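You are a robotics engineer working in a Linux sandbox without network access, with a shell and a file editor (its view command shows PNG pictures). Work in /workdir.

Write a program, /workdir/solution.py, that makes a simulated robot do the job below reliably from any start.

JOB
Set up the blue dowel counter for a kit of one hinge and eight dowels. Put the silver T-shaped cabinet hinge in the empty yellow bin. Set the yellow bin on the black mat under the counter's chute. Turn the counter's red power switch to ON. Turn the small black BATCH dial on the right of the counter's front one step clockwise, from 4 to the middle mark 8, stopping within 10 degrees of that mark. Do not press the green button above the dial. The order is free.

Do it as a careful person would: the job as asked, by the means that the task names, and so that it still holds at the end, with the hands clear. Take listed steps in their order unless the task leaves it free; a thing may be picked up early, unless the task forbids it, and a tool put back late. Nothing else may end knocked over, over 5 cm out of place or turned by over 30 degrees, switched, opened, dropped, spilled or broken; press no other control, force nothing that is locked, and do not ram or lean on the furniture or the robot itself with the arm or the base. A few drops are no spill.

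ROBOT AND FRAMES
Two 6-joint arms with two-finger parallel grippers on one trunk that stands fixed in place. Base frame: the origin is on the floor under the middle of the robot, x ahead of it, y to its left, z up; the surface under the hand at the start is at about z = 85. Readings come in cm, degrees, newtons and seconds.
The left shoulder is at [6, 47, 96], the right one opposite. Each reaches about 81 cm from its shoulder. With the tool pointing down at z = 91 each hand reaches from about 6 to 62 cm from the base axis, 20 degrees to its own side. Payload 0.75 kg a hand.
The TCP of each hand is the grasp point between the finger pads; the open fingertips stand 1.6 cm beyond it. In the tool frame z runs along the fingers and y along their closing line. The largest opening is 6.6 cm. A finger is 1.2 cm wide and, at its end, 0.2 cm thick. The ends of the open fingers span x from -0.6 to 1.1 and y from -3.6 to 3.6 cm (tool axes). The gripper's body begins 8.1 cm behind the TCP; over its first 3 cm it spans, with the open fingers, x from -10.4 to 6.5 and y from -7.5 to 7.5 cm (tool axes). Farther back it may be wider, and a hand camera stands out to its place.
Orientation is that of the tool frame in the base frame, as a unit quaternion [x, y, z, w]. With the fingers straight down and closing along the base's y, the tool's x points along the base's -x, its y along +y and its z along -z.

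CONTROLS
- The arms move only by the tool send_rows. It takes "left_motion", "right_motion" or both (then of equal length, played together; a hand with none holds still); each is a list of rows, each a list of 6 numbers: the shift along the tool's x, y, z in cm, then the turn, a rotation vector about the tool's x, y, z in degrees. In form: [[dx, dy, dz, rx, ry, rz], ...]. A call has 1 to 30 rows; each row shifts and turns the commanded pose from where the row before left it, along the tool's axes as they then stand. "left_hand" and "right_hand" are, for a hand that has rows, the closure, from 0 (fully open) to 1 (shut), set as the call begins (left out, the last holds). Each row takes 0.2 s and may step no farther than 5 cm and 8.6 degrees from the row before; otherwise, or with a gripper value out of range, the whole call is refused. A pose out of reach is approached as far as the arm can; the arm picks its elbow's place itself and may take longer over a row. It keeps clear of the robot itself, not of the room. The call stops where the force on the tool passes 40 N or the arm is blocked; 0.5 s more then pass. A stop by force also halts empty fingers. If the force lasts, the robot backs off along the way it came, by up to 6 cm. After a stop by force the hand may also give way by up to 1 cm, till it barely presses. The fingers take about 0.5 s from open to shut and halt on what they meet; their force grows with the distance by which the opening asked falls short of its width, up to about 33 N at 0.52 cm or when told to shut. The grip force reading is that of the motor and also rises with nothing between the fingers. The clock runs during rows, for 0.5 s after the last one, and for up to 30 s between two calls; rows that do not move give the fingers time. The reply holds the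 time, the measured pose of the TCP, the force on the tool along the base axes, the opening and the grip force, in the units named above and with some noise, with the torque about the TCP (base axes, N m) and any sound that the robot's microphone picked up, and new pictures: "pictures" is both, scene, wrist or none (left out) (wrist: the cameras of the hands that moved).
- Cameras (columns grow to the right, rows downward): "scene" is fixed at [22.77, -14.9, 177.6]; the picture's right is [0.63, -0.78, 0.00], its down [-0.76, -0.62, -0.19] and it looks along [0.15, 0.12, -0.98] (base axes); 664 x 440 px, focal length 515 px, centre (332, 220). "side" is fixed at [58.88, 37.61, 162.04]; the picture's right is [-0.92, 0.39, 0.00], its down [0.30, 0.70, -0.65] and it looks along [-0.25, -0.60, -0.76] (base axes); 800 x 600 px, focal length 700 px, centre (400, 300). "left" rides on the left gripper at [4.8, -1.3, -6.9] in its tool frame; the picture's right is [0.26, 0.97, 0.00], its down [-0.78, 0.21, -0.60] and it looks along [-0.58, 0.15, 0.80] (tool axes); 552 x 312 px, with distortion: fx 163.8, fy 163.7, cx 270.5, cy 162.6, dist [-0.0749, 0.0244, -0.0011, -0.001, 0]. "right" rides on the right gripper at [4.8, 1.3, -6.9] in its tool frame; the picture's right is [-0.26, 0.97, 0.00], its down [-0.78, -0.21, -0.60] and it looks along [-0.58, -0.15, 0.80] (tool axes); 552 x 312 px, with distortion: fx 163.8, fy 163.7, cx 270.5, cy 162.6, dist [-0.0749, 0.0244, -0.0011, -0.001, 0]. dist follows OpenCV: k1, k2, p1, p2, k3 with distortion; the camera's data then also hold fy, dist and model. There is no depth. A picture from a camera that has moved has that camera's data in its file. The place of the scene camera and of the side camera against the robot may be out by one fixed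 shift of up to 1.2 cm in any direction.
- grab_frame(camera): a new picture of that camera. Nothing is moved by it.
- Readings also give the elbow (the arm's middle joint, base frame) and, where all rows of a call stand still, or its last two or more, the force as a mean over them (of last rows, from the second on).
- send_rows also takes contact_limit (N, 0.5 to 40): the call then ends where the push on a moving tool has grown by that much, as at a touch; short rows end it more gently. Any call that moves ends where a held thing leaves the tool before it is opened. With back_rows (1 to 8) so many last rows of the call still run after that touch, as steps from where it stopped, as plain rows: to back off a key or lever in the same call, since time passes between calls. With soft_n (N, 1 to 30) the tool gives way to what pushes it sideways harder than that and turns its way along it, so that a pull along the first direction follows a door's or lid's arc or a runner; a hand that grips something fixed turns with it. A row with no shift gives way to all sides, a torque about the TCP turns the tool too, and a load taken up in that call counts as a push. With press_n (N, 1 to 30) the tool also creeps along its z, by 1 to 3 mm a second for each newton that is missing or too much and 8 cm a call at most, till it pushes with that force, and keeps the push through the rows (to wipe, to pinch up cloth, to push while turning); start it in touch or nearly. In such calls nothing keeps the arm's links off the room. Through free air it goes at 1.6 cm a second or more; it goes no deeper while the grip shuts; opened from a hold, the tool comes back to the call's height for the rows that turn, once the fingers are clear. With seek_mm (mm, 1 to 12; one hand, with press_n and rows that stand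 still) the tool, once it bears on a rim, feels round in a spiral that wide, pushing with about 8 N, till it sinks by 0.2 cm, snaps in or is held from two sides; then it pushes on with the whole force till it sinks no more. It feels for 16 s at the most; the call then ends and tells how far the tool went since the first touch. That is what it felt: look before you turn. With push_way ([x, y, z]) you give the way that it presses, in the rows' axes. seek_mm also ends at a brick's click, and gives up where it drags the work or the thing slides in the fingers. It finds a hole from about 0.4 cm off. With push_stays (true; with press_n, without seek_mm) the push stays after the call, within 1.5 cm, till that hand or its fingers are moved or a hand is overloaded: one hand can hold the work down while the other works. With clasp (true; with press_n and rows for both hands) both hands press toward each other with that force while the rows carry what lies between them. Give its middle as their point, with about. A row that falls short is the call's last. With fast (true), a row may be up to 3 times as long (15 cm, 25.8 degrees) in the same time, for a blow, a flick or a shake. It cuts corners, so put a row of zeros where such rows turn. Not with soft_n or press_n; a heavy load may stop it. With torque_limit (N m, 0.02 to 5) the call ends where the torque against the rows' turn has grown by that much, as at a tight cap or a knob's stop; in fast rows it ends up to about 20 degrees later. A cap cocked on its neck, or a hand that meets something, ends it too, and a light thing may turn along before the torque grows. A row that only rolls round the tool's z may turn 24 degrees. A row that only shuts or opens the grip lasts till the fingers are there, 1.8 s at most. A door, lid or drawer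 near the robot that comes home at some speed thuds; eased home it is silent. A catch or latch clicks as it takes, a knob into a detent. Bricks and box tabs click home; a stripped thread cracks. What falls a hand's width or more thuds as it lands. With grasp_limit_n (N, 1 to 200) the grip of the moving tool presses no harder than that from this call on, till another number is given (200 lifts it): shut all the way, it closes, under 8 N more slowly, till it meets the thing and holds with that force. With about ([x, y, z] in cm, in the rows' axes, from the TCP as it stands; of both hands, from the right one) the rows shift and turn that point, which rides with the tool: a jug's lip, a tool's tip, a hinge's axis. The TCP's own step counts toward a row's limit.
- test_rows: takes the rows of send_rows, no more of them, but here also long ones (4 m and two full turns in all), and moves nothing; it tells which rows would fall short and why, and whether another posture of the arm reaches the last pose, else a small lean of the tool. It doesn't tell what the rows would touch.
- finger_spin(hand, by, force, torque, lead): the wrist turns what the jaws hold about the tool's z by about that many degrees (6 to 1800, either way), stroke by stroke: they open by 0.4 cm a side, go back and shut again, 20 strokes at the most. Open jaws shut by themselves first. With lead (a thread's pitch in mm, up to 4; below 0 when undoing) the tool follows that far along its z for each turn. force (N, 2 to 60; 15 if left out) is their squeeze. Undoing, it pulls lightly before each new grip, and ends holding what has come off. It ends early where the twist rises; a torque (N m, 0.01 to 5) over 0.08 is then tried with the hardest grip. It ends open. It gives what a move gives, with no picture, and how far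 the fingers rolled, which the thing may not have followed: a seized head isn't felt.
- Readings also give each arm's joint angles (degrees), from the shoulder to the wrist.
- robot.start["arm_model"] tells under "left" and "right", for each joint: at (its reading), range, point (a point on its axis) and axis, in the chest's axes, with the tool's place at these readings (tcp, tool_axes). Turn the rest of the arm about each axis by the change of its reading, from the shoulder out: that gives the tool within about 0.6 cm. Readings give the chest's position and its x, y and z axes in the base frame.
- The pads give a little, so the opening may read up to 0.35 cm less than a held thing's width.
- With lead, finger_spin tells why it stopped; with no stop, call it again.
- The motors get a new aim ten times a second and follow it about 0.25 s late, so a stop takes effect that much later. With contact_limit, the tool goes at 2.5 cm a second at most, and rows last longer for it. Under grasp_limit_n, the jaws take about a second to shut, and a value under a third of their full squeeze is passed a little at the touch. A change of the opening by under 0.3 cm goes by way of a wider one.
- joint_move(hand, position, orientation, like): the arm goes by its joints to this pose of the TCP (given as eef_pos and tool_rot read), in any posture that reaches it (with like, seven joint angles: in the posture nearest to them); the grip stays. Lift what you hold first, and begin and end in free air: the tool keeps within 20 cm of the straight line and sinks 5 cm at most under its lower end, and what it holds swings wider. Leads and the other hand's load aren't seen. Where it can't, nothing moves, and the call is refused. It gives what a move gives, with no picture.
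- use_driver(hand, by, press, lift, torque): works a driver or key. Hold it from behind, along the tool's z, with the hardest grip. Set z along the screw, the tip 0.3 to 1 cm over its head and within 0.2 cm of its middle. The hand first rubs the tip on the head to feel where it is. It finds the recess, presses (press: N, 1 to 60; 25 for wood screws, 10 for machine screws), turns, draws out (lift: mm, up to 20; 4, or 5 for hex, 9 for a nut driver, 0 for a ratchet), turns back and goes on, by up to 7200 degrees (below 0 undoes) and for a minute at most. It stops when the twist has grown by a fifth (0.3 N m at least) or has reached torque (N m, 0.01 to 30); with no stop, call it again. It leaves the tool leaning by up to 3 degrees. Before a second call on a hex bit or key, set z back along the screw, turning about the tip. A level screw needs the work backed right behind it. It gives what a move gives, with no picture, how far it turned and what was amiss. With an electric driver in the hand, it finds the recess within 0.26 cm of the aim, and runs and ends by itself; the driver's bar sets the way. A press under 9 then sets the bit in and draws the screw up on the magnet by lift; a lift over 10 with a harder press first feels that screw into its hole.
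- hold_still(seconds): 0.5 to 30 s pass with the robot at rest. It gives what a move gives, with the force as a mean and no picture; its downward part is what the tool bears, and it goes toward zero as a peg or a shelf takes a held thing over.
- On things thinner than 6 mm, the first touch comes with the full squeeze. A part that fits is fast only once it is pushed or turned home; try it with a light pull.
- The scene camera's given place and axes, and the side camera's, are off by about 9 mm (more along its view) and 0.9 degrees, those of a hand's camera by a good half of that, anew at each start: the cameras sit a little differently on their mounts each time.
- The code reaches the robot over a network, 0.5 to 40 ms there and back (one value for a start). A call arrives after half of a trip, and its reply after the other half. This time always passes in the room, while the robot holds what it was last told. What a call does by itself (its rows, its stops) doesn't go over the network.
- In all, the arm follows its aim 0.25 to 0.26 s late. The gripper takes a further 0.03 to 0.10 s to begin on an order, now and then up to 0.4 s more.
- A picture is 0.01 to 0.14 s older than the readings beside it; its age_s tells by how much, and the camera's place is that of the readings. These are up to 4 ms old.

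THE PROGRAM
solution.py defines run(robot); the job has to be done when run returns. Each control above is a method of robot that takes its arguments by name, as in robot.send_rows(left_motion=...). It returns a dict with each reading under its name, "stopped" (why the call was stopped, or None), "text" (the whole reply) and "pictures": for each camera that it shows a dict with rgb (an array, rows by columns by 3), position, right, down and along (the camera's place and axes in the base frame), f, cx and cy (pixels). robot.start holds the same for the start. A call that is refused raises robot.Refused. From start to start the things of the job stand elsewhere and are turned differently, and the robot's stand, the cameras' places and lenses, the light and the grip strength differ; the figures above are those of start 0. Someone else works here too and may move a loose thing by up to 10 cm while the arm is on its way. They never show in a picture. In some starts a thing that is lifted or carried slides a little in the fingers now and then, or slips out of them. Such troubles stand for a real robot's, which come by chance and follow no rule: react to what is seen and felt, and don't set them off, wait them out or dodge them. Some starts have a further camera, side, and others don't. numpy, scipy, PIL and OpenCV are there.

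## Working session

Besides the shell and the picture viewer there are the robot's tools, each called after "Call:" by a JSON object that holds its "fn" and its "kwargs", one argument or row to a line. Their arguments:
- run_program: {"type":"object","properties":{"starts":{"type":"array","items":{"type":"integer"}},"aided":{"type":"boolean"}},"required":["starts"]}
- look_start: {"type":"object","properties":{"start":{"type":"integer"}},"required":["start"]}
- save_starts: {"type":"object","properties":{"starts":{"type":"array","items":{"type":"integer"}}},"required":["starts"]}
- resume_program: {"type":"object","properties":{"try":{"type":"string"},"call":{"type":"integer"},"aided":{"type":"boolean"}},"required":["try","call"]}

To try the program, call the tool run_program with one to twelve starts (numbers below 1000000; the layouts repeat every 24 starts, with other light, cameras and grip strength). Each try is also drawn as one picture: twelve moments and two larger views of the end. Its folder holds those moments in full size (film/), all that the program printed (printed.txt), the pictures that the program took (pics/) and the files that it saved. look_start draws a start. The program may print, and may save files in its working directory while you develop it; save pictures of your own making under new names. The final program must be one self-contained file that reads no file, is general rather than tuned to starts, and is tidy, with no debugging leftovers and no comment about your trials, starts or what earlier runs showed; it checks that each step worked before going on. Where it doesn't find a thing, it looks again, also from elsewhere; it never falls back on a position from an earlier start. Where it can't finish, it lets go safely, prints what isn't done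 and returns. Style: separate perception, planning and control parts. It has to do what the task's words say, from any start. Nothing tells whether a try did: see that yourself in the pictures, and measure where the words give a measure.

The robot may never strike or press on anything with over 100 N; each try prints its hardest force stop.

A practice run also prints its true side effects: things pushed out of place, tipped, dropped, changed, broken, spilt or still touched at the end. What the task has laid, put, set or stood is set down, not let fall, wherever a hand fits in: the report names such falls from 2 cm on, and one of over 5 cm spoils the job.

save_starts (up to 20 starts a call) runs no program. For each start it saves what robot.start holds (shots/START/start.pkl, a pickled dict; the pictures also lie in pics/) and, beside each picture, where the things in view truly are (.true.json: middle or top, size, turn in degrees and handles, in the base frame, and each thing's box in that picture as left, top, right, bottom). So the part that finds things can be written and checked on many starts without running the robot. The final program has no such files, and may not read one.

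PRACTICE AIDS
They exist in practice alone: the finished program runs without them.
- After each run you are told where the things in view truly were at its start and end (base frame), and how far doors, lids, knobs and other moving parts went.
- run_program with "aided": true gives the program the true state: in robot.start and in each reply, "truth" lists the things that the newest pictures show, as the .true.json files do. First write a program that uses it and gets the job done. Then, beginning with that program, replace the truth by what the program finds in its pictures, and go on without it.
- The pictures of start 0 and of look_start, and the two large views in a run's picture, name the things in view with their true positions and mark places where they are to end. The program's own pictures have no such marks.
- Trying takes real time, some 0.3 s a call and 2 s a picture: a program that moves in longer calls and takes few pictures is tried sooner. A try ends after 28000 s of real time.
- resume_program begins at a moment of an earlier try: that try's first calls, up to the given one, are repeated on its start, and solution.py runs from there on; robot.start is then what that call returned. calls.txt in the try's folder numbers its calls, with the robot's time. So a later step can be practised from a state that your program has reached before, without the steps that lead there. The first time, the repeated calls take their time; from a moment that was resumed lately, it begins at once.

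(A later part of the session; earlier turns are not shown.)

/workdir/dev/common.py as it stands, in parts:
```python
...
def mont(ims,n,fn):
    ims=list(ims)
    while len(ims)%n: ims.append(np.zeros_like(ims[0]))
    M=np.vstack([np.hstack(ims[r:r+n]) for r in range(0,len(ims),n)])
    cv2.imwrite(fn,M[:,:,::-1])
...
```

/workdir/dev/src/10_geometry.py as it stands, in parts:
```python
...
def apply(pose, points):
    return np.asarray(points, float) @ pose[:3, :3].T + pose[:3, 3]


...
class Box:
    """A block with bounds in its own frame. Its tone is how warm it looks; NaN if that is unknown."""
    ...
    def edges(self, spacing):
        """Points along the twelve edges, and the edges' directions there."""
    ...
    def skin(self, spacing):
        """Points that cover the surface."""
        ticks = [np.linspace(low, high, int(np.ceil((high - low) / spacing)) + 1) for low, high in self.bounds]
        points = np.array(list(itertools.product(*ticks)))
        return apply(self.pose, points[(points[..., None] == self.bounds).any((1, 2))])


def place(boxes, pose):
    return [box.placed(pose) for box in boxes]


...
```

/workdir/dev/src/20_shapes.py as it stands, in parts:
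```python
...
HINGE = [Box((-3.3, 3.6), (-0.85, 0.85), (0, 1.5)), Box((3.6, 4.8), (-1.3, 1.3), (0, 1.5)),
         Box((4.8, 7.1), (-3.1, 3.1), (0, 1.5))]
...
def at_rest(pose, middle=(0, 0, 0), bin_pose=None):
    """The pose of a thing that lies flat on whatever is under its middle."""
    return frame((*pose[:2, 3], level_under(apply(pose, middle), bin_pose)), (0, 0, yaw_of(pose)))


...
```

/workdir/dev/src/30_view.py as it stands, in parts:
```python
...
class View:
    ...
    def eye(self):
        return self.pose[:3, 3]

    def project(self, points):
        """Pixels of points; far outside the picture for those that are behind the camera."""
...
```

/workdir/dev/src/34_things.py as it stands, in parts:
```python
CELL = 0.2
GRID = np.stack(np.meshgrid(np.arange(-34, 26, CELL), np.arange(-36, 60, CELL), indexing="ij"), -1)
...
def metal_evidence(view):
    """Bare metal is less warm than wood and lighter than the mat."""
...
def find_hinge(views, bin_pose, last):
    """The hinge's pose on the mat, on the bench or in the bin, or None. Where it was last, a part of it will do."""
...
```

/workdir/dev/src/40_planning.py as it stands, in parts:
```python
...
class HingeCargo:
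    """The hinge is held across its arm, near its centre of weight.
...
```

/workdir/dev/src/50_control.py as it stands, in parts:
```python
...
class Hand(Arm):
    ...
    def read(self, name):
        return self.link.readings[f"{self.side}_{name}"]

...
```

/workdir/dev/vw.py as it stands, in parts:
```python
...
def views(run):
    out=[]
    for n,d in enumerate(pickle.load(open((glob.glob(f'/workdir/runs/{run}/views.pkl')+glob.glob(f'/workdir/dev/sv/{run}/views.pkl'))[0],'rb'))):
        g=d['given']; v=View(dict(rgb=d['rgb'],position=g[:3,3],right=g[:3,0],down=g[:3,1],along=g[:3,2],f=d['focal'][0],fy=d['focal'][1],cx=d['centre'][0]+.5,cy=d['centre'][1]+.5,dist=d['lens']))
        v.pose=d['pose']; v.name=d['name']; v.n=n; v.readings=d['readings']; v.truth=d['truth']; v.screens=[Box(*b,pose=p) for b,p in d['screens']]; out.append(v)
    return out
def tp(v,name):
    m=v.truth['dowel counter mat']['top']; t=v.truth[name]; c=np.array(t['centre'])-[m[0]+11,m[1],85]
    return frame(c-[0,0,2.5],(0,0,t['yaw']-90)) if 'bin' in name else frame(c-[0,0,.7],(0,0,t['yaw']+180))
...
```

```bash
cd /workdir; ls runs | tail -30; ls dev/sv 2>/dev/null | wc -l; grep -v follow runs/012_start22/dev.txt | grep -n -B3 -A12 "hinge None" | cut -c1-170 | head -90
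```

```text
007_start5
008_start50
008_start51
008_start54
008_start56
008_start58
008_start62
008_start66
008_start67
008_start70
008_start71
009_start70
010_start54
011_start58
011_start66
011_start76
011_start79
011_start81
011_start83
011_start84
011_start85
011_start87
011_start88
011_start89
011_start93
012_start1
012_start13
012_start17
012_start22
012_start8
40
49-   r grip 3.3 gap 3.33 f 0.1 F [6.3, 5.0, -7.6]
50-   t99 r swing 2 to [-20. -30. 100.   0.  95.  -0.] at [-27.7 -49.9  30.6] dq [-0.1 -0.3 -0.1 -0.3  0.   0.4]
51-  bin [23] [-6.84 28.99  0.  ] 163 true [-7.  28.9  2.5] 163 1.2s
52:  hinge None sc 0.24 true [-5.3 -4.2  1.6] 162 0.8s
53-   t108 l swing 2 to [ 69.  24.  62. -29.  71.  50.] at [-21.1   4.4  22. ] dq [-0.1  0.2 -0.4 -0.2 -0.2 -0.2]
54-  look #25 l sup 0.96 n 367 surprise 0.14 0.4 ok True left [0.06 0.12] st [ 0.3  0.4 -0.   0.  -0.7  0.2  0.2  2.1  1.2  2.6]
55-  bin [24, 25] [-6.82 29.11  0.  ] 164 true [-7.  28.9  2.5] 163 1.7s
56-  hinge [-5.  -4.4  0.8] 162 sc 0.57 true [-5.3 -4.2  1.6] 162 0.9s
57- FETCH
58- plan the hinge: the hinge left cost 2.0 at [1.6 0. ] gap 3.8 z [ 0.34 -0.11 -0.93] y [-0.32 -0.95  0.  ] goal [-4.63 29.25  0.4 ] -176 0.9s
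59- plan the hinge: the hinge right cost 14.0 at [5.9 2.4] gap 5.3 z [ 0.2   0.53 -0.82] y [ 0.77 -0.61 -0.21] goal [-15.91   3.3    0.8 ] 162 2.8s
60-   t120 l swing 2 to [-20. -30. 100.  -0.  95.  -0.] at [-26.6  59.9  30.5] dq [-0.1 -0.3  0.2  0.2  0.1  0.1]
61-   r grip 5.296590909090909 gap 5.32 f 0.0 F [3.6, -3.5, 2.4]
62-   t126 r swing 1 to [ 40.  -6. 119.  27.  37. 152.] at [-22.4 -11.5  13.2] dq [ 0.   0.   0.1 -0.3  0.1  0.2]
63-  look #27 r sup 1.00 n 92 surprise 0.35 0.7 ok True left [0.13 0.4 ] st [ 0.3 -0.1 -0.1  0.2  0.5  0.1 -0.2 -0.2  1.   3.4]
64-  bin [26, 27] [-6.83 28.98  0.  ] 163 true [-7.  28.9  2.5] 163 1.6s
65:  hinge None sc 0.40 true [-5.3 -4.2  1.6] 162 0.9s
66-  adapt the hinge right cost 1.3 at [5.9 2.4] gap 5.3 z [ 0.2   0.53 -0.82] y [ 0.77 -0.61 -0.21] goal [-15.91   3.3    0.8 ] 162
67-   t130 r swing 1 to [ 35.  16. 104.  34.  34. 140.] at [-12.8  -8.3   6.7] dq [ 0.1  0.2 -0.1 -0.  -0.2  0.5]
68-  look #29 r sup 0.84 n 70 surprise 0.11 0.1 ok True left [0.03 0.07] st [ 0.3 -0.1 -0.1  0.2  0.5  0.  -0.2 -0.1  1.   3.4]
69-  bin [28, 29] [-6.84 28.98  0.  ] 163 true [-7.  28.9  2.5] 163 1.5s
70:  hinge None sc 0.42 true [-5.3 -4.2  1.6] 162 0.9s
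71-  adapt the hinge right cost 1.3 at [5.9 2.4] gap 5.3 z [ 0.2   0.53 -0.82] y [ 0.77 -0.61 -0.21] goal [-15.91   3.3    0.8 ] 162
72- SETBACK the hinge or its goal isn't seen where the hand can get at it
73-   t138 r swing 2 to [-20. -30. 100.  -0.  95.   0.] at [-27.8 -50.   30.9] dq [-0.1  0.  -0.1  0.1  0.4 -0.5]
74-  bin [30] [-6.83 28.99  0.  ] 163 true [-7.  28.9  2.5] 163 1.0s
75:  hinge None sc 0.21 true [-5.3 -4.2  1.6] 162 0.7s
76-   t147 l swing 2 to [ 69.  24.  61. -29.  71.  50.] at [-20.9   4.4  22.1] dq [ 0.1  0.2 -0.1 -0.4  0.  -0. ]
77-  look #32 l sup 0.97 n 374 surprise 0.10 0.2 ok True left [0.08 0.15] st [ 0.3  0.5 -0.   0.  -0.7  0.2  0.2  2.1  1.3  2.5]
78-  bin [31, 32] [-6.83 29.02  0.  ] 163 true [-7.  28.9  2.5] 163 1.6s
79-  hinge [-5.2 -4.4  0.8] 162 sc 0.65 true [-5.3 -4.2  1.6] 162 0.8s
80- FETCH
81- plan the hinge: the hinge left cost 2.0 at [1.6 0. ] gap 3.8 z [ 0.34 -0.11 -0.93] y [-0.32 -0.95  0.  ] goal [-4.63 29.14  0.4 ] -177 0.9s
82- plan the hinge: the hinge right cost 13.9 at [5.9 2.4] gap 5.3 z [ 0.2   0.53 -0.82] y [ 0.77 -0.61 -0.21] goal [-15.91   3.3    0.8 ] 162 2.9s
83-   t159 l swing 2 to [-20. -30. 100.   0.  95.  -0.] at [-26.7  60.   30.6] dq [ 0.4 -0.2  0.2 -0.1 -0.1  0.2]
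84-   r grip 5.296590909090909 gap 5.32 f 0.1 F [4.4, -0.7, 1.0]
85-   t165 r swing 1 to [ 41.  -6. 120.  27.  37. 152.] at [-22.6 -11.5  13. ] dq [ 0.1 -0.1  0.  -0.4  0.1  0.5]
86-  look #34 r sup 1.00 n 88 surprise 0.16 0.1 ok True left [0.13 0.14] st [ 0.3 -0.1 -0.   0.2  0.5  0.  -0.2 -0.1  1.   3.4]
87-  bin [33, 34] [-6.83 28.98  0.  ] 163 true [-7.  28.9  2.5] 163 1.5s
88:  hinge None sc 0.37 true [-5.3 -4.2  1.6] 162 0.8s
89-  adapt the hinge right cost 1.3 at [5.9 2.4] gap 5.3 z [ 0.2   0.53 -0.82] y [ 0.77 -0.61 -0.21] goal [-15.91   3.3    0.8 ] 162
90-   t168 r swing 1 to [ 35.  16. 104.  34.  34. 140.] at [-12.9  -8.3   6.8] dq [ 0.1  0.2  0.   0.2 -0.1  0.2]
91-  look #36 r sup 0.88 n 72 surprise 0.15 0.3 ok True left [0.05 0.16] st [ 0.3 -0.1 -0.1  0.2  0.6  0.  -0.2 -0.1  1.   3.5]
92-  bin [35, 36] [-6.83 28.99  0.  ] 163 true [-7.  28.9  2.5] 163 1.4s
93:  hinge None sc 0.39 true [-5.3 -4.2  1.6] 162 0.7s
94-  adapt the hinge right cost 1.3 at [5.9 2.4] gap 5.3 z [ 0.2   0.53 -0.82] y [ 0.77 -0.61 -0.21] goal [-15.91   3.3    0.8 ] 162
95- SETBACK the hinge or its goal isn't seen where the hand can get at it
96-   t177 r swing 2 to [-20. -30. 100.   0.  95.   0.] at [-27.8 -50.   30.8] dq [-0.1 -0.2  0.1  0.  -0.2 -0.5]
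97-  bin [37] [-6.83 28.99  0.  ] 163 true [-7.  28.9  2.5] 163 0.9s
98:  hinge None sc 0.22 true [-5.3 -4.2  1.6] 162 0.6s
99-   t185 l swing 2 to [ 69.  24.  61. -29.  71.  50.] at [-20.9   4.4  22.1] dq [ 0.   0.2 -0.2 -0.2  0.  -0. ]
100-  look #39 l sup 0.97 n 373 surprise 0.05 0.2 ok True left [0.04 0.12] st [ 0.3  0.5 -0.   0.  -0.7  0.2  0.2  2.1  1.3  2.5]
101-  bin [38, 39] [-6.82 29.04  0.  ] 163 true [-7.  28.9  2.5] 163 1.4s
102-  hinge [-5.2 -4.4  0.8] 162 sc 0.66 true [-5.3 -4.2  1.6] 162 0.7s
103- FETCH
104- plan the hinge: the hinge left cost 2.0 at [1.6 0. ] gap 3.8 z [ 0.34 -0.11 -0.93] y [-0.32 -0.95  0.  ] goal [-4.63 29.17  0.4 ] -177 0.7s
105- plan the hinge: the hinge right cost 13.9 at [5.9 2.4] gap 5.3 z [ 0.2   0.53 -0.82] y [ 0.77 -0.61 -0.21] goal [-15.91   3.3    0.8 ] 162 2.5s
106-   t196 l swing 2 to [-20. -30. 100.  -0.  95.  -0.] at [-26.7  60.   30.5] dq [-0.2 -0.2  0.1  0.5 -0.1  0.1]
107-   r grip 5.296590909090909 gap 5.32 f 0.0 F [3.4, -1.0, 0.4]
108-   t202 r swing 1 to [ 40.  -6. 120.  26.  37. 152.] at [-22.5 -11.6  13. ] dq [ 0.1 -0.2  0.2 -0.  -0.2  0.3]
109-  look #41 r sup 1.00 n 88 surprise 0.22 0.3 ok True left [0.15 0.26] st [ 0.3 -0.1 -0.   0.2  0.6  0.1 -0.3 -0.1  1.   3.5]
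110-  bin [40, 41] [-6.84 28.98  0.  ] 163 true [-7.  28.9  2.5] 163 1.6s
111:  hinge None sc 0.41 true [-5.3 -4.2  1.6] 162 0.9s
112-  adapt the hinge right cost 1.3 at [5.9 2.4] gap 5.3 z [ 0.2   0.53 -0.82] y [ 0.77 -0.61 -0.21] goal [-15.91   3.3    0.8 ] 162
113-   t206 r swing 1 to [ 35.  16. 104.  34.  33. 140.] at [-12.9  -8.2   6.7] dq [-0.   0.2 -0.1  0.4  0.2 -0.1]
114-  look #43 r sup 0.89 n 73 surprise 0.14 0.1 ok True left [0.08 0.15] st [ 0.4 -0.1 -0.   0.2  0.6  0.1 -0.3 -0.1  1.   3.5]
115-  bin [42, 43] [-6.83 28.98  0.  ] 163 true [-7.  28.9  2.5] 163 1.4s
116:  hinge None sc 0.41 true [-5.3 -4.2  1.6] 162 0.8s
117-  adapt the hinge right cost 1.3 at [5.9 2.4] gap 5.3 z [ 0.2   0.53 -0.82] y [ 0.77 -0.61 -0.21] goal [-15.91   3.3    0.8 ] 162
118- SETBACK the hinge or its goal isn't seen where the hand can get at it
119-   t214 r swing 2 to [-20. -30. 100.   0.  95.   0.] at [-27.9 -50.   30.9] dq [ 0.   0.2 -0.2 -0.1  0.1  0. ]
120-  bin [44] [-6.84 28.98  0.  ] 163 true [-7.  28.9  2.5] 163 1.2s
121:  hinge None sc 0.22 true [-5.3 -4.2  1.6] 162 0.8s
122-   t223 l swing 2 to [ 69.  24.  61. -29.  71.  50.] at [-20.7   4.4  22.1] dq [0.2 0.  0.1 0.1 0.  0.1]
123-  look #46 l sup 0.97 n 342 surprise 0.12 0.4 ok True left [0.1  0.35] st [ 0.3  0.5 -0.  -0.  -0.6  0.2  0.2  2.1  1.2  2.5]
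124-  bin [45, 46] [-6.83 29.02  0.  ] 163 true [-7.  28.9  2.5] 163 1.5s
125-  hinge [-5.2 -4.4  0.8] 162 sc 0.65 true [-5.3 -4.2  1.6] 162 0.8s
126- FETCH
127- plan the hinge: the hinge left cost 2.0 at [1.6 0. ] gap 3.8 z [ 0.34 -0.11 -0.93] y [-0.32 -0.95  0.  ] goal [-4.63 29.14  0.4 ] -177 0.8s
128- plan the hinge: the hinge right cost 14.0 at [5.9 2.4] gap 5.3 z [ 0.2   0.53 -0.82] y [ 0.77 -0.61 -0.21] goal [-15.91   3.3    0.8 ] 162 2.6s
129-   t234 l swing 2 to [-20. -30. 100.   0.  95.  -0.] at [-26.7  59.8  30.6] dq [-0.1  0.   0.  -0.1  0.1  0.1]
130-   r grip 5.296590909090909 gap 5.32 f 0.1 F [2.3, -0.1, 0.0]
131-   t240 r swing 1 to [ 41.  -6. 120.  26.  37. 153.] at [-22.6 -11.5  12.9] dq [-0.  -0.3  0.  -0.1  0.  -0.1]
132-  look #48 r sup 1.00 n 88 surprise 0.19 0.2 ok True left [0.12 0.14] st [ 0.3 -0.1 -0.   0.2  0.6  0.1 -0.3 -0.1  1.   3.5]
133-  bin [47, 48] [-6.83 28.98  0.  ] 163 true [-7.  28.9  2.5] 163 1.5s
134:  hinge None sc 0.39 true [-5.3 -4.2  1.6] 162 0.8s
135-  adapt the hinge right cost 1.3 at [5.9 2.4] gap 5.3 z [ 0.2   0.53 -0.82] y [ 0.77 -0.61 -0.21] goal [-15.91   3.3    0.8 ] 162
136-   t244 r swing 1 to [ 35.  16. 104.  34.  34. 140.] at [-12.9  -8.3   6.8] dq [ 0.1  0.3 -0.1  0.1  0.1  0.2]
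137-  look #50 r sup 0.89 n 75 surprise 0.13 0.3 ok True left [0.06 0.19] st [ 0.4 -0.1 -0.   0.2  0.6  0.1 -0.3 -0.1  1.1  3.5]
138-  bin [49, 50] [-6.84 28.98  0.  ] 163 true [-7.  28.9  2.5] 163 1.6s
```

```bash
cd /workdir/dev; cat g1.py; cat ev.py; cat evs.py; cat st.py; cat summ.py
```

```text
from t6 import *
np.set_printoptions(suppress=True,linewidth=200)
def cases(n,seed=0,wide=False):
    rng=np.random.default_rng(seed); out=[]
    S=[setup(i) for i in range(24)]
    while len(out)<n:
        i=len(out)%24; arms,b,h=S[i]
        a=rng.uniform(0,360); d=rng.uniform(6,10)
        p=frame(h[:3,3]+about_z(a)@[d,0,0],(0,0,rng.uniform(0,360)))
        sk=apply(p,HingeCargo.skin)
        if sk[:,0].max()>-0.5 or p[0,3]<-20 or (abs(p[1,3])>8 and not wide) or BIN_BULK.placed(b).distance(sk).min()<1: continue
        out.append((i,arms,b,at_rest(p,HINGE_MIDDLE)))
    return out
def fam(kind):
    P=(-49,-45,-40,-33,-25,25,33,40,45,49)
    if kind=='arm': spots=[(frame((a,0,0)),0) for a in (1.6,0.2,-1.2)]
    if kind=='end': spots=[(frame((a,0,0)),0) for a in (2.7,-2.5)]
    if kind=='skew': spots=[(frame((a,0,0)),s) for a in (1.6,-.4,-2.2) for s in (-35,-18,18,35)]
    if kind=='wing': spots=[(frame((5.95,y,0),(0,0,90)),0) for y in (-2.4,2.4)]
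    if kind=='wskew': spots=[(frame((5.95,y,0),(0,0,90)),s) for y in (-2.4,2.4) for s in (-20,20)]
    for (f,s),flip,p,r in itertools.product(spots,(0,180),P,(-24,-12,0,12,24)):
        hh=0.35+0.4*abs(np.sin(np.radians(p)))+1.2*abs(np.sin(np.radians(r)))
        yield f@frame(turn=(0,0,s))@pinch((0,0,hh),flip,p,r)
if __name__=='__main__':
    print(Counter(tuple((-setup(i)[0][0].calibration.base[:2,3]).round()) for i in range(24)))
    F={k:list(fam(k)) for k in ('arm','end','skew','wing','wskew')}
    C=cases(120); tot=Counter()
    for i,arms,b,h in C[int(sys.argv[1])::2]:
        room=Layout(None,h).room(HingeCargo); res={}
        for k,G in F.items():
            best=0
            for arm in arms:
                for g in G:
                    t=h@g; q=arm.calibration.joints(t,1)
                    if arm.strain(q)<8: best=max(best,min(arm.body_clearance(q,t,room),3*room.clearance(arm.finger_points(t,3.8))))
                    if best>2: break
            res[k]=round(float(best),1)
            if k=='arm' and best>1.5: break
        if len(res)>1: print(i,h[:2,3].round(1),round(yaw_of(h)),res,flush=True)
# perception on all recorded surveys: python ev.py part [bin|hinge] [glob]
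from h1 import *
import re
def groups(pat='00[789]*'):
    out=[]
    for r in sorted(glob.glob('../runs/'+pat)):
        prev=None
        L=open(r+'/dev.txt').read().splitlines()
        for k,l in enumerate(L):
            m=re.match(r'  bin (\[[\d, ]*\]) .* true (.*) \S+s',l)
            if m:
                ns=eval(m[1]); key=(len(ns),m[2],L[k+1].split('true')[-1][:-5])
                if key!=prev or 'look' in L[k-1]: out.append((os.path.basename(r),ns,L[k+1].startswith('  hinge')))
                prev=key
    return out
if __name__=='__main__':
    Gs=groups(*sys.argv[3:])+[(f's{i}',n,True) for i in range(40) for n in([0],[0,1]) if len(sys.argv)<4]
    runs=sorted({g[0] for g in Gs})[int(sys.argv[1])::2]; R=[]
    for run in runs:
        V=views(run)
        for _,ns,hh in [g for g in Gs if g[0]==run]:
            if max(ns)>=len(V): continue
            vs=[V[n] for n in ns]; tb,th=tp(vs[-1],'counting bin'),tp(vs[-1],'cup hinge'); w=any(v.name in('left','right') for v in vs)
            if sys.argv[2]=='bin':
                b=find_bin(vs,None); e=(99,0) if b is None else (norm(b[:2,3]-tb[:2,3]),abs(wrapped(yaw_of(b)-yaw_of(tb))))
                R.append((run,ns,w,*e,G['r'][1]))
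            elif hh:
                h=find_hinge(vs,at_rest(tb),None if not holds_hinge(tb,th) else shifted(th,(4,0,0))); p,sc=G['r']; ch=G['chart']
                e=(norm(apply(p,HINGE_MIDDLE)[:2]-apply(th,HINGE_MIDDLE)[:2]),abs(wrapped(yaw_of(p)-yaw_of(th))))
                away=norm(GRID-th[:2,3]); p2,s2=ms0(ch,HINGE,1.0,range(0,360,8),-9.*(away<9)-0.015*np.clip(away-20,0,12)-0.1*np.maximum(BENCH.distance(grid_points(.4))-3,0))
                R.append((run,ns,w,*e,sc,s2,holds_hinge(tb,th),p2[:2,3].round(0)))
    pickle.dump(R,open(f'ev{sys.argv[1]}.pkl','wb'))
import pickle,sys,numpy as np
R=pickle.load(open('ev0.pkl','rb'))+pickle.load(open('ev1.pkl','rb')); pc=lambda x:np.percentile(x,[0,2,10,50,90,98,100]).round(2)
if sys.argv[1]=='hinge':
  for w in(0,1):
    for ib in(0,1):
        S=[r for r in R if r[2]==w and r[7]==ib]; print('wrist',w,'inbin',ib,len(S),'err',pc([r[3] for r in S])[3:],'sc',pc([r[5] for r in S])[:4],'2nd',pc([r[6] for r in S])[3:])
  for r in R:
    if r[3]>1 or r[4]>8 or r[5]<.42 or r[6]>.36: print(r[0],r[1],np.round(r[3:7],2),r[7],r[8])
else:
  for w in(0,1):
    S=[r for r in R if r[2]==w]; print('wrist',w,len(S),'err',pc([r[3] for r in S])[3:],'flipped',np.mean([r[4]>150 for r in S]).round(2),'sc',pc([r[5] for r in S])[:4])
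  for r in R:
    if r[3]>.9 or 5<r[4]<175: print(r[0],r[1],np.round(r[3:],2))
import sys,re,glob
for f in sorted(glob.glob(f'/workdir/runs/{sys.argv[1]}*/dev.txt')):
    print('\n==',f.split('/')[3],end=''); last=None
    for l in open(f).read().splitlines():
        l=re.sub(r'\s+',' ',l).replace('[ ','[').replace(' ]',']')
        if l.startswith((' HIDE',' FETCH')): print('\n'+l[:6],end='')
        elif l.startswith(' adapt'): ad=re.sub(r' adapt the (\w)\w+ (\w)\w+ cost \S+ (at .*) y \[.* (\S+)\] goal.*',r' \1\2 \3 r\4',l); print(' x',end='') if 'NONE' in l else 0
        elif l==' hover': print(ad,end='')
        elif l.startswith(' touch'): print(' T'+l.split()[1],end='')
        elif ' grip 0 ' in l: print(' G'+l.split()[4],end='')
        elif 'SETBACK' in l: print(' !'+l[13:35],end='')
        elif l.startswith(' hinge'):
            m=re.match(r' hinge (?:\[(\S+) (\S+) \S+\] (\S+)|None) sc (\S+) true \[(\S+) (\S+) (\S+)\] (\S+)',l)
            t=m.group(5,6,7,8)
            if t!=last: print(' <%s %s %s %s>'%t,end=''); last=t
            if m[1] is None: print(' N'+m[4][1:],end='')
            else:
                d=((float(m[1])-float(m[5]))**2+(float(m[2])-float(m[6]))**2)**.5; a=abs((float(m[3])-float(m[8])+180)%360-180)
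                if d>.5 or a>6: print(f' e{d:.1f}/{a:.0f}({m[4][1:]})',end='')
import sys,re,glob,numpy as np
for f in sorted(glob.glob(f'/workdir/runs/{sys.argv[1]}*/dev.txt')):
    L=open(f).read().splitlines(); print('==',f.split('/')[3],L[-1][:60])
    def v(s): return np.array([float(x) for x in s.split()])
    eb=[];eh=[]
    for l in L:
        m=re.match(r'  (bin|hinge) (?:\[[\d, ]*\] )?\[(.*?)\] (-?\d+) (?:sc (\S+) )?true \[(.*?)\] (-?\d+)',l)
        if m:
            d=np.linalg.norm((v(m[2])-v(m[5]))[:2]); p=180 if m[1]=='bin' else 360; a=abs((int(m[3])-int(m[6])+p/2)%p-p/2)
            (eb if m[1]=='bin' else eh).append(f'{d:.1f}'+(f'/{a:.0f}' if a>4 else '')+(f'({m[4][1:]})' if m[4] and float(m[4])<.6 else ''))
        elif l=='  hover': eb.append('>'); eh.append('>')
        elif re.match(r'  (bin|hinge) ',l): (eb if l[2]=='b' else eh).append('None')
        if 'SETBACK' in l or 'Error' in l or 'ok False' in l or 'thud' in l or 'adapt NONE' in l: print('  ',l.strip()[:150])
    print('   plans',' '.join(re.sub(r' plan the (\w+): the (\w)\w+ (\w)\w+ cost (\S+).*',r'\2\3\4',l) for l in L if re.match(r' plan the (hinge|bin):',l)),
      '| knobs',' '.join(l.split()[-1] for l in L if l.startswith('  knob')),'| gaps',' '.join(l.split()[4] for l in L if ' grip 0 ' in l),'| touch',' '.join(l.split()[1] for l in L if l.startswith('  touch')))
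    print('   bin',' '.join(eb),'| hinge',' '.join(eh))
```

```bash
cd /workdir/dev; export OMP_NUM_THREADS=1 OPENBLAS_NUM_THREADS=1; cat > h2.py <<'E'
from h1 import *
import re
PTS=np.vstack([Box(*(b.bounds+[[.3,-.3],[.3,-.3],[0,-1.5]])).skin(0.5) for b in HINGE])
def glimpse(chart,pose,pts=PTS):
    v=ndimage.map_coordinates(chart,((apply(pose,pts)[:,:2]-GRID[0,0])/CELL).T,order=0)
    return np.maximum(v,0).mean().round(2),np.maximum(-v,0).mean().round(2)
runs=sorted(glob.glob('../runs/01[12]*'))[int(sys.argv[1])::2]
for r in runs:
    L=open(r+'/dev.txt').read().splitlines(); V=None; done=Counter(); prev=[]
    for k,l in enumerate(L):
        if l.startswith('  hinge None'):
            ns=eval(re.match(r'  bin (\[[\d, ]*\])',L[k-1])[1]); key=(len(ns),l.split('true')[1][:-5],l.split()[3][:3])
            done[key]+=1
            if done[key]>1: continue
            V=V or views(os.path.basename(r)); vs=[V[n] for n in ns]; th=tp(vs[-1],'cup hinge')
            find_hinge(vs,at_rest(tp(vs[-1],'counting bin')),th)
            old=tp(V[0],'cup hinge')
            print(os.path.basename(r),ns,vs[-1].name,th[:2,3].round(0),round(G['r'][1],2),'true %.2f %.2f'%glimpse(G['chart'],th),'skin %.2f %.2f'%glimpse(G['chart'],th,HingeCargo.skin),'| start %.2f %.2f'%glimpse(G['chart'],old),flush=True)
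E
python h2.py 0 > o0.txt & python h2.py 1 > o1.txt; wait; cat o0.txt o1.txt
```

```text
012_start1 [50, 51] left [-15.   2.] 0.49 true 0.52 0.21 skin 0.43 0.33 | start 0.02 0.55
012_start1 [68] scene [-32.   8.] 0.22 true 0.01 0.30 skin 0.03 0.23 | start 0.00 1.00
012_start1 [69, 70] left [-32.   8.] 0.16 true 0.00 0.00 skin 0.00 0.00 | start 0.00 1.00
012_start1 [71, 72] left [-32.   8.] 0.2 true 0.32 0.00 skin 0.25 0.00 | start 0.00 1.00
012_start8 [35, 36] left [-14.   6.] 0.28 true 0.29 0.38 skin 0.20 0.52 | start 0.06 0.74
012_start8 [39] scene [-9.  1.] 0.52 true 0.39 0.00 skin 0.16 0.18 | start 0.03 0.96
012_start13 [3] scene [-14.  -7.] 0.48 true 0.33 0.00 skin 0.09 0.17 | start 0.33 0.00
012_start13 [24, 25] right [-14.  -7.] 0.37 true 0.29 0.30 skin 0.18 0.46 | start 0.29 0.30
012_start13 [26, 27] right [-14.  -7.] 0.22 true 0.11 0.42 skin 0.07 0.54 | start 0.11 0.42
012_start13 [30] scene [-10.  -5.] 0.35 true 0.33 0.17 skin 0.22 0.30 | start 0.01 0.37
012_start13 [37, 38] right [-10.  -5.] 0.33 true 0.26 0.35 skin 0.24 0.49 | start 0.08 0.72
012_start13 [54, 55] left [-14.   6.] 0.44 true 0.62 0.08 skin 0.50 0.20 | start 0.02 0.03
012_start22 [23] scene [-5. -4.] 0.22 true 0.04 0.01 skin 0.01 0.07 | start 0.00 0.81
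012_start22 [26, 27] right [-5. -4.] 0.4 true 0.40 0.11 skin 0.32 0.28 | start 0.00 1.00
012_start22 [33, 34] right [-5. -4.] 0.37 true 0.36 0.12 skin 0.25 0.28 | start 0.00 1.00
012_start22 [56, 57] right [-5. -4.] 0.27 true 0.33 0.44 skin 0.30 0.50 | start 0.00 0.84
012_start22 [60] scene [-10.  -8.] 0.28 true 0.09 0.00 skin 0.03 0.06 | start 0.00 0.81
012_start22 [67, 68] right [-10.  -8.] 0.34 true 0.35 0.40 skin 0.25 0.53 | start 0.01 0.86
012_start22 [89] scene [-9.  0.] 0.24 true 0.20 0.00 skin 0.05 0.08 | start 0.00 0.81
```

```bash
cd /workdir/dev; cat > h3.py <<'E'
from h1 import *
ims=[]
for run,n in (('012_start8',36),('012_start13',25),('012_start13',27),('012_start13',38),('012_start22',57),('012_start22',68)):
    v=views(run)[n]; th=tp(v,'cup hinge'); c=v.project(apply(th,(2,0,.7))).astype(int)
    x0=int(np.clip(c[0]-70,0,552-140)); y0=int(np.clip(c[1]-50,0,312-100))
    a=v.rgb.astype(np.uint8)[y0:y0+100,x0:x0+140]; a=cv2.resize((255*(a/255.)**.7).astype(np.uint8),(392,280),interpolation=cv2.INTER_CUBIC)
    e=((metal_evidence(v)+1)*127).astype(np.uint8)[y0:y0+100,x0:x0+140]; e=cv2.resize(np.dstack([e]*3),(392,280))
    for b in place(HINGE,th):
        for p in ((v.project(b.edges(.25)[0])+.5-(x0,y0))*2.8).astype(int): cv2.circle(e,tuple(map(int,p)),1,(0,255,0),-1)
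    cv2.putText(a,f'{run} {n}',(4,16),0,.55,(255,0,255),2); ims+=[a,e]; print(run,n,v.eye.round(1),th[:3,3].round(1))
mont(ims,4,'m0.jpg')
E
python h3.py
```

```text
012_start8 36 [-26.2  11.2   4.8] [-13.9   5.6   0.8]
012_start13 25 [-26.8  -8.6   7.1] [-14.5  -7.3   0.8]
012_start13 27 [-24.9  -8.4   5.4] [-14.5  -7.3   0.8]
012_start13 38 [-16.6 -13.4   7.3] [-9.7 -5.   0.8]
012_start22 57 [-18.9 -13.9   9.1] [-5.3 -4.2  0.9]
012_start22 68 [-14.2 -15.5   6.2] [-9.9 -8.   0.8]
```

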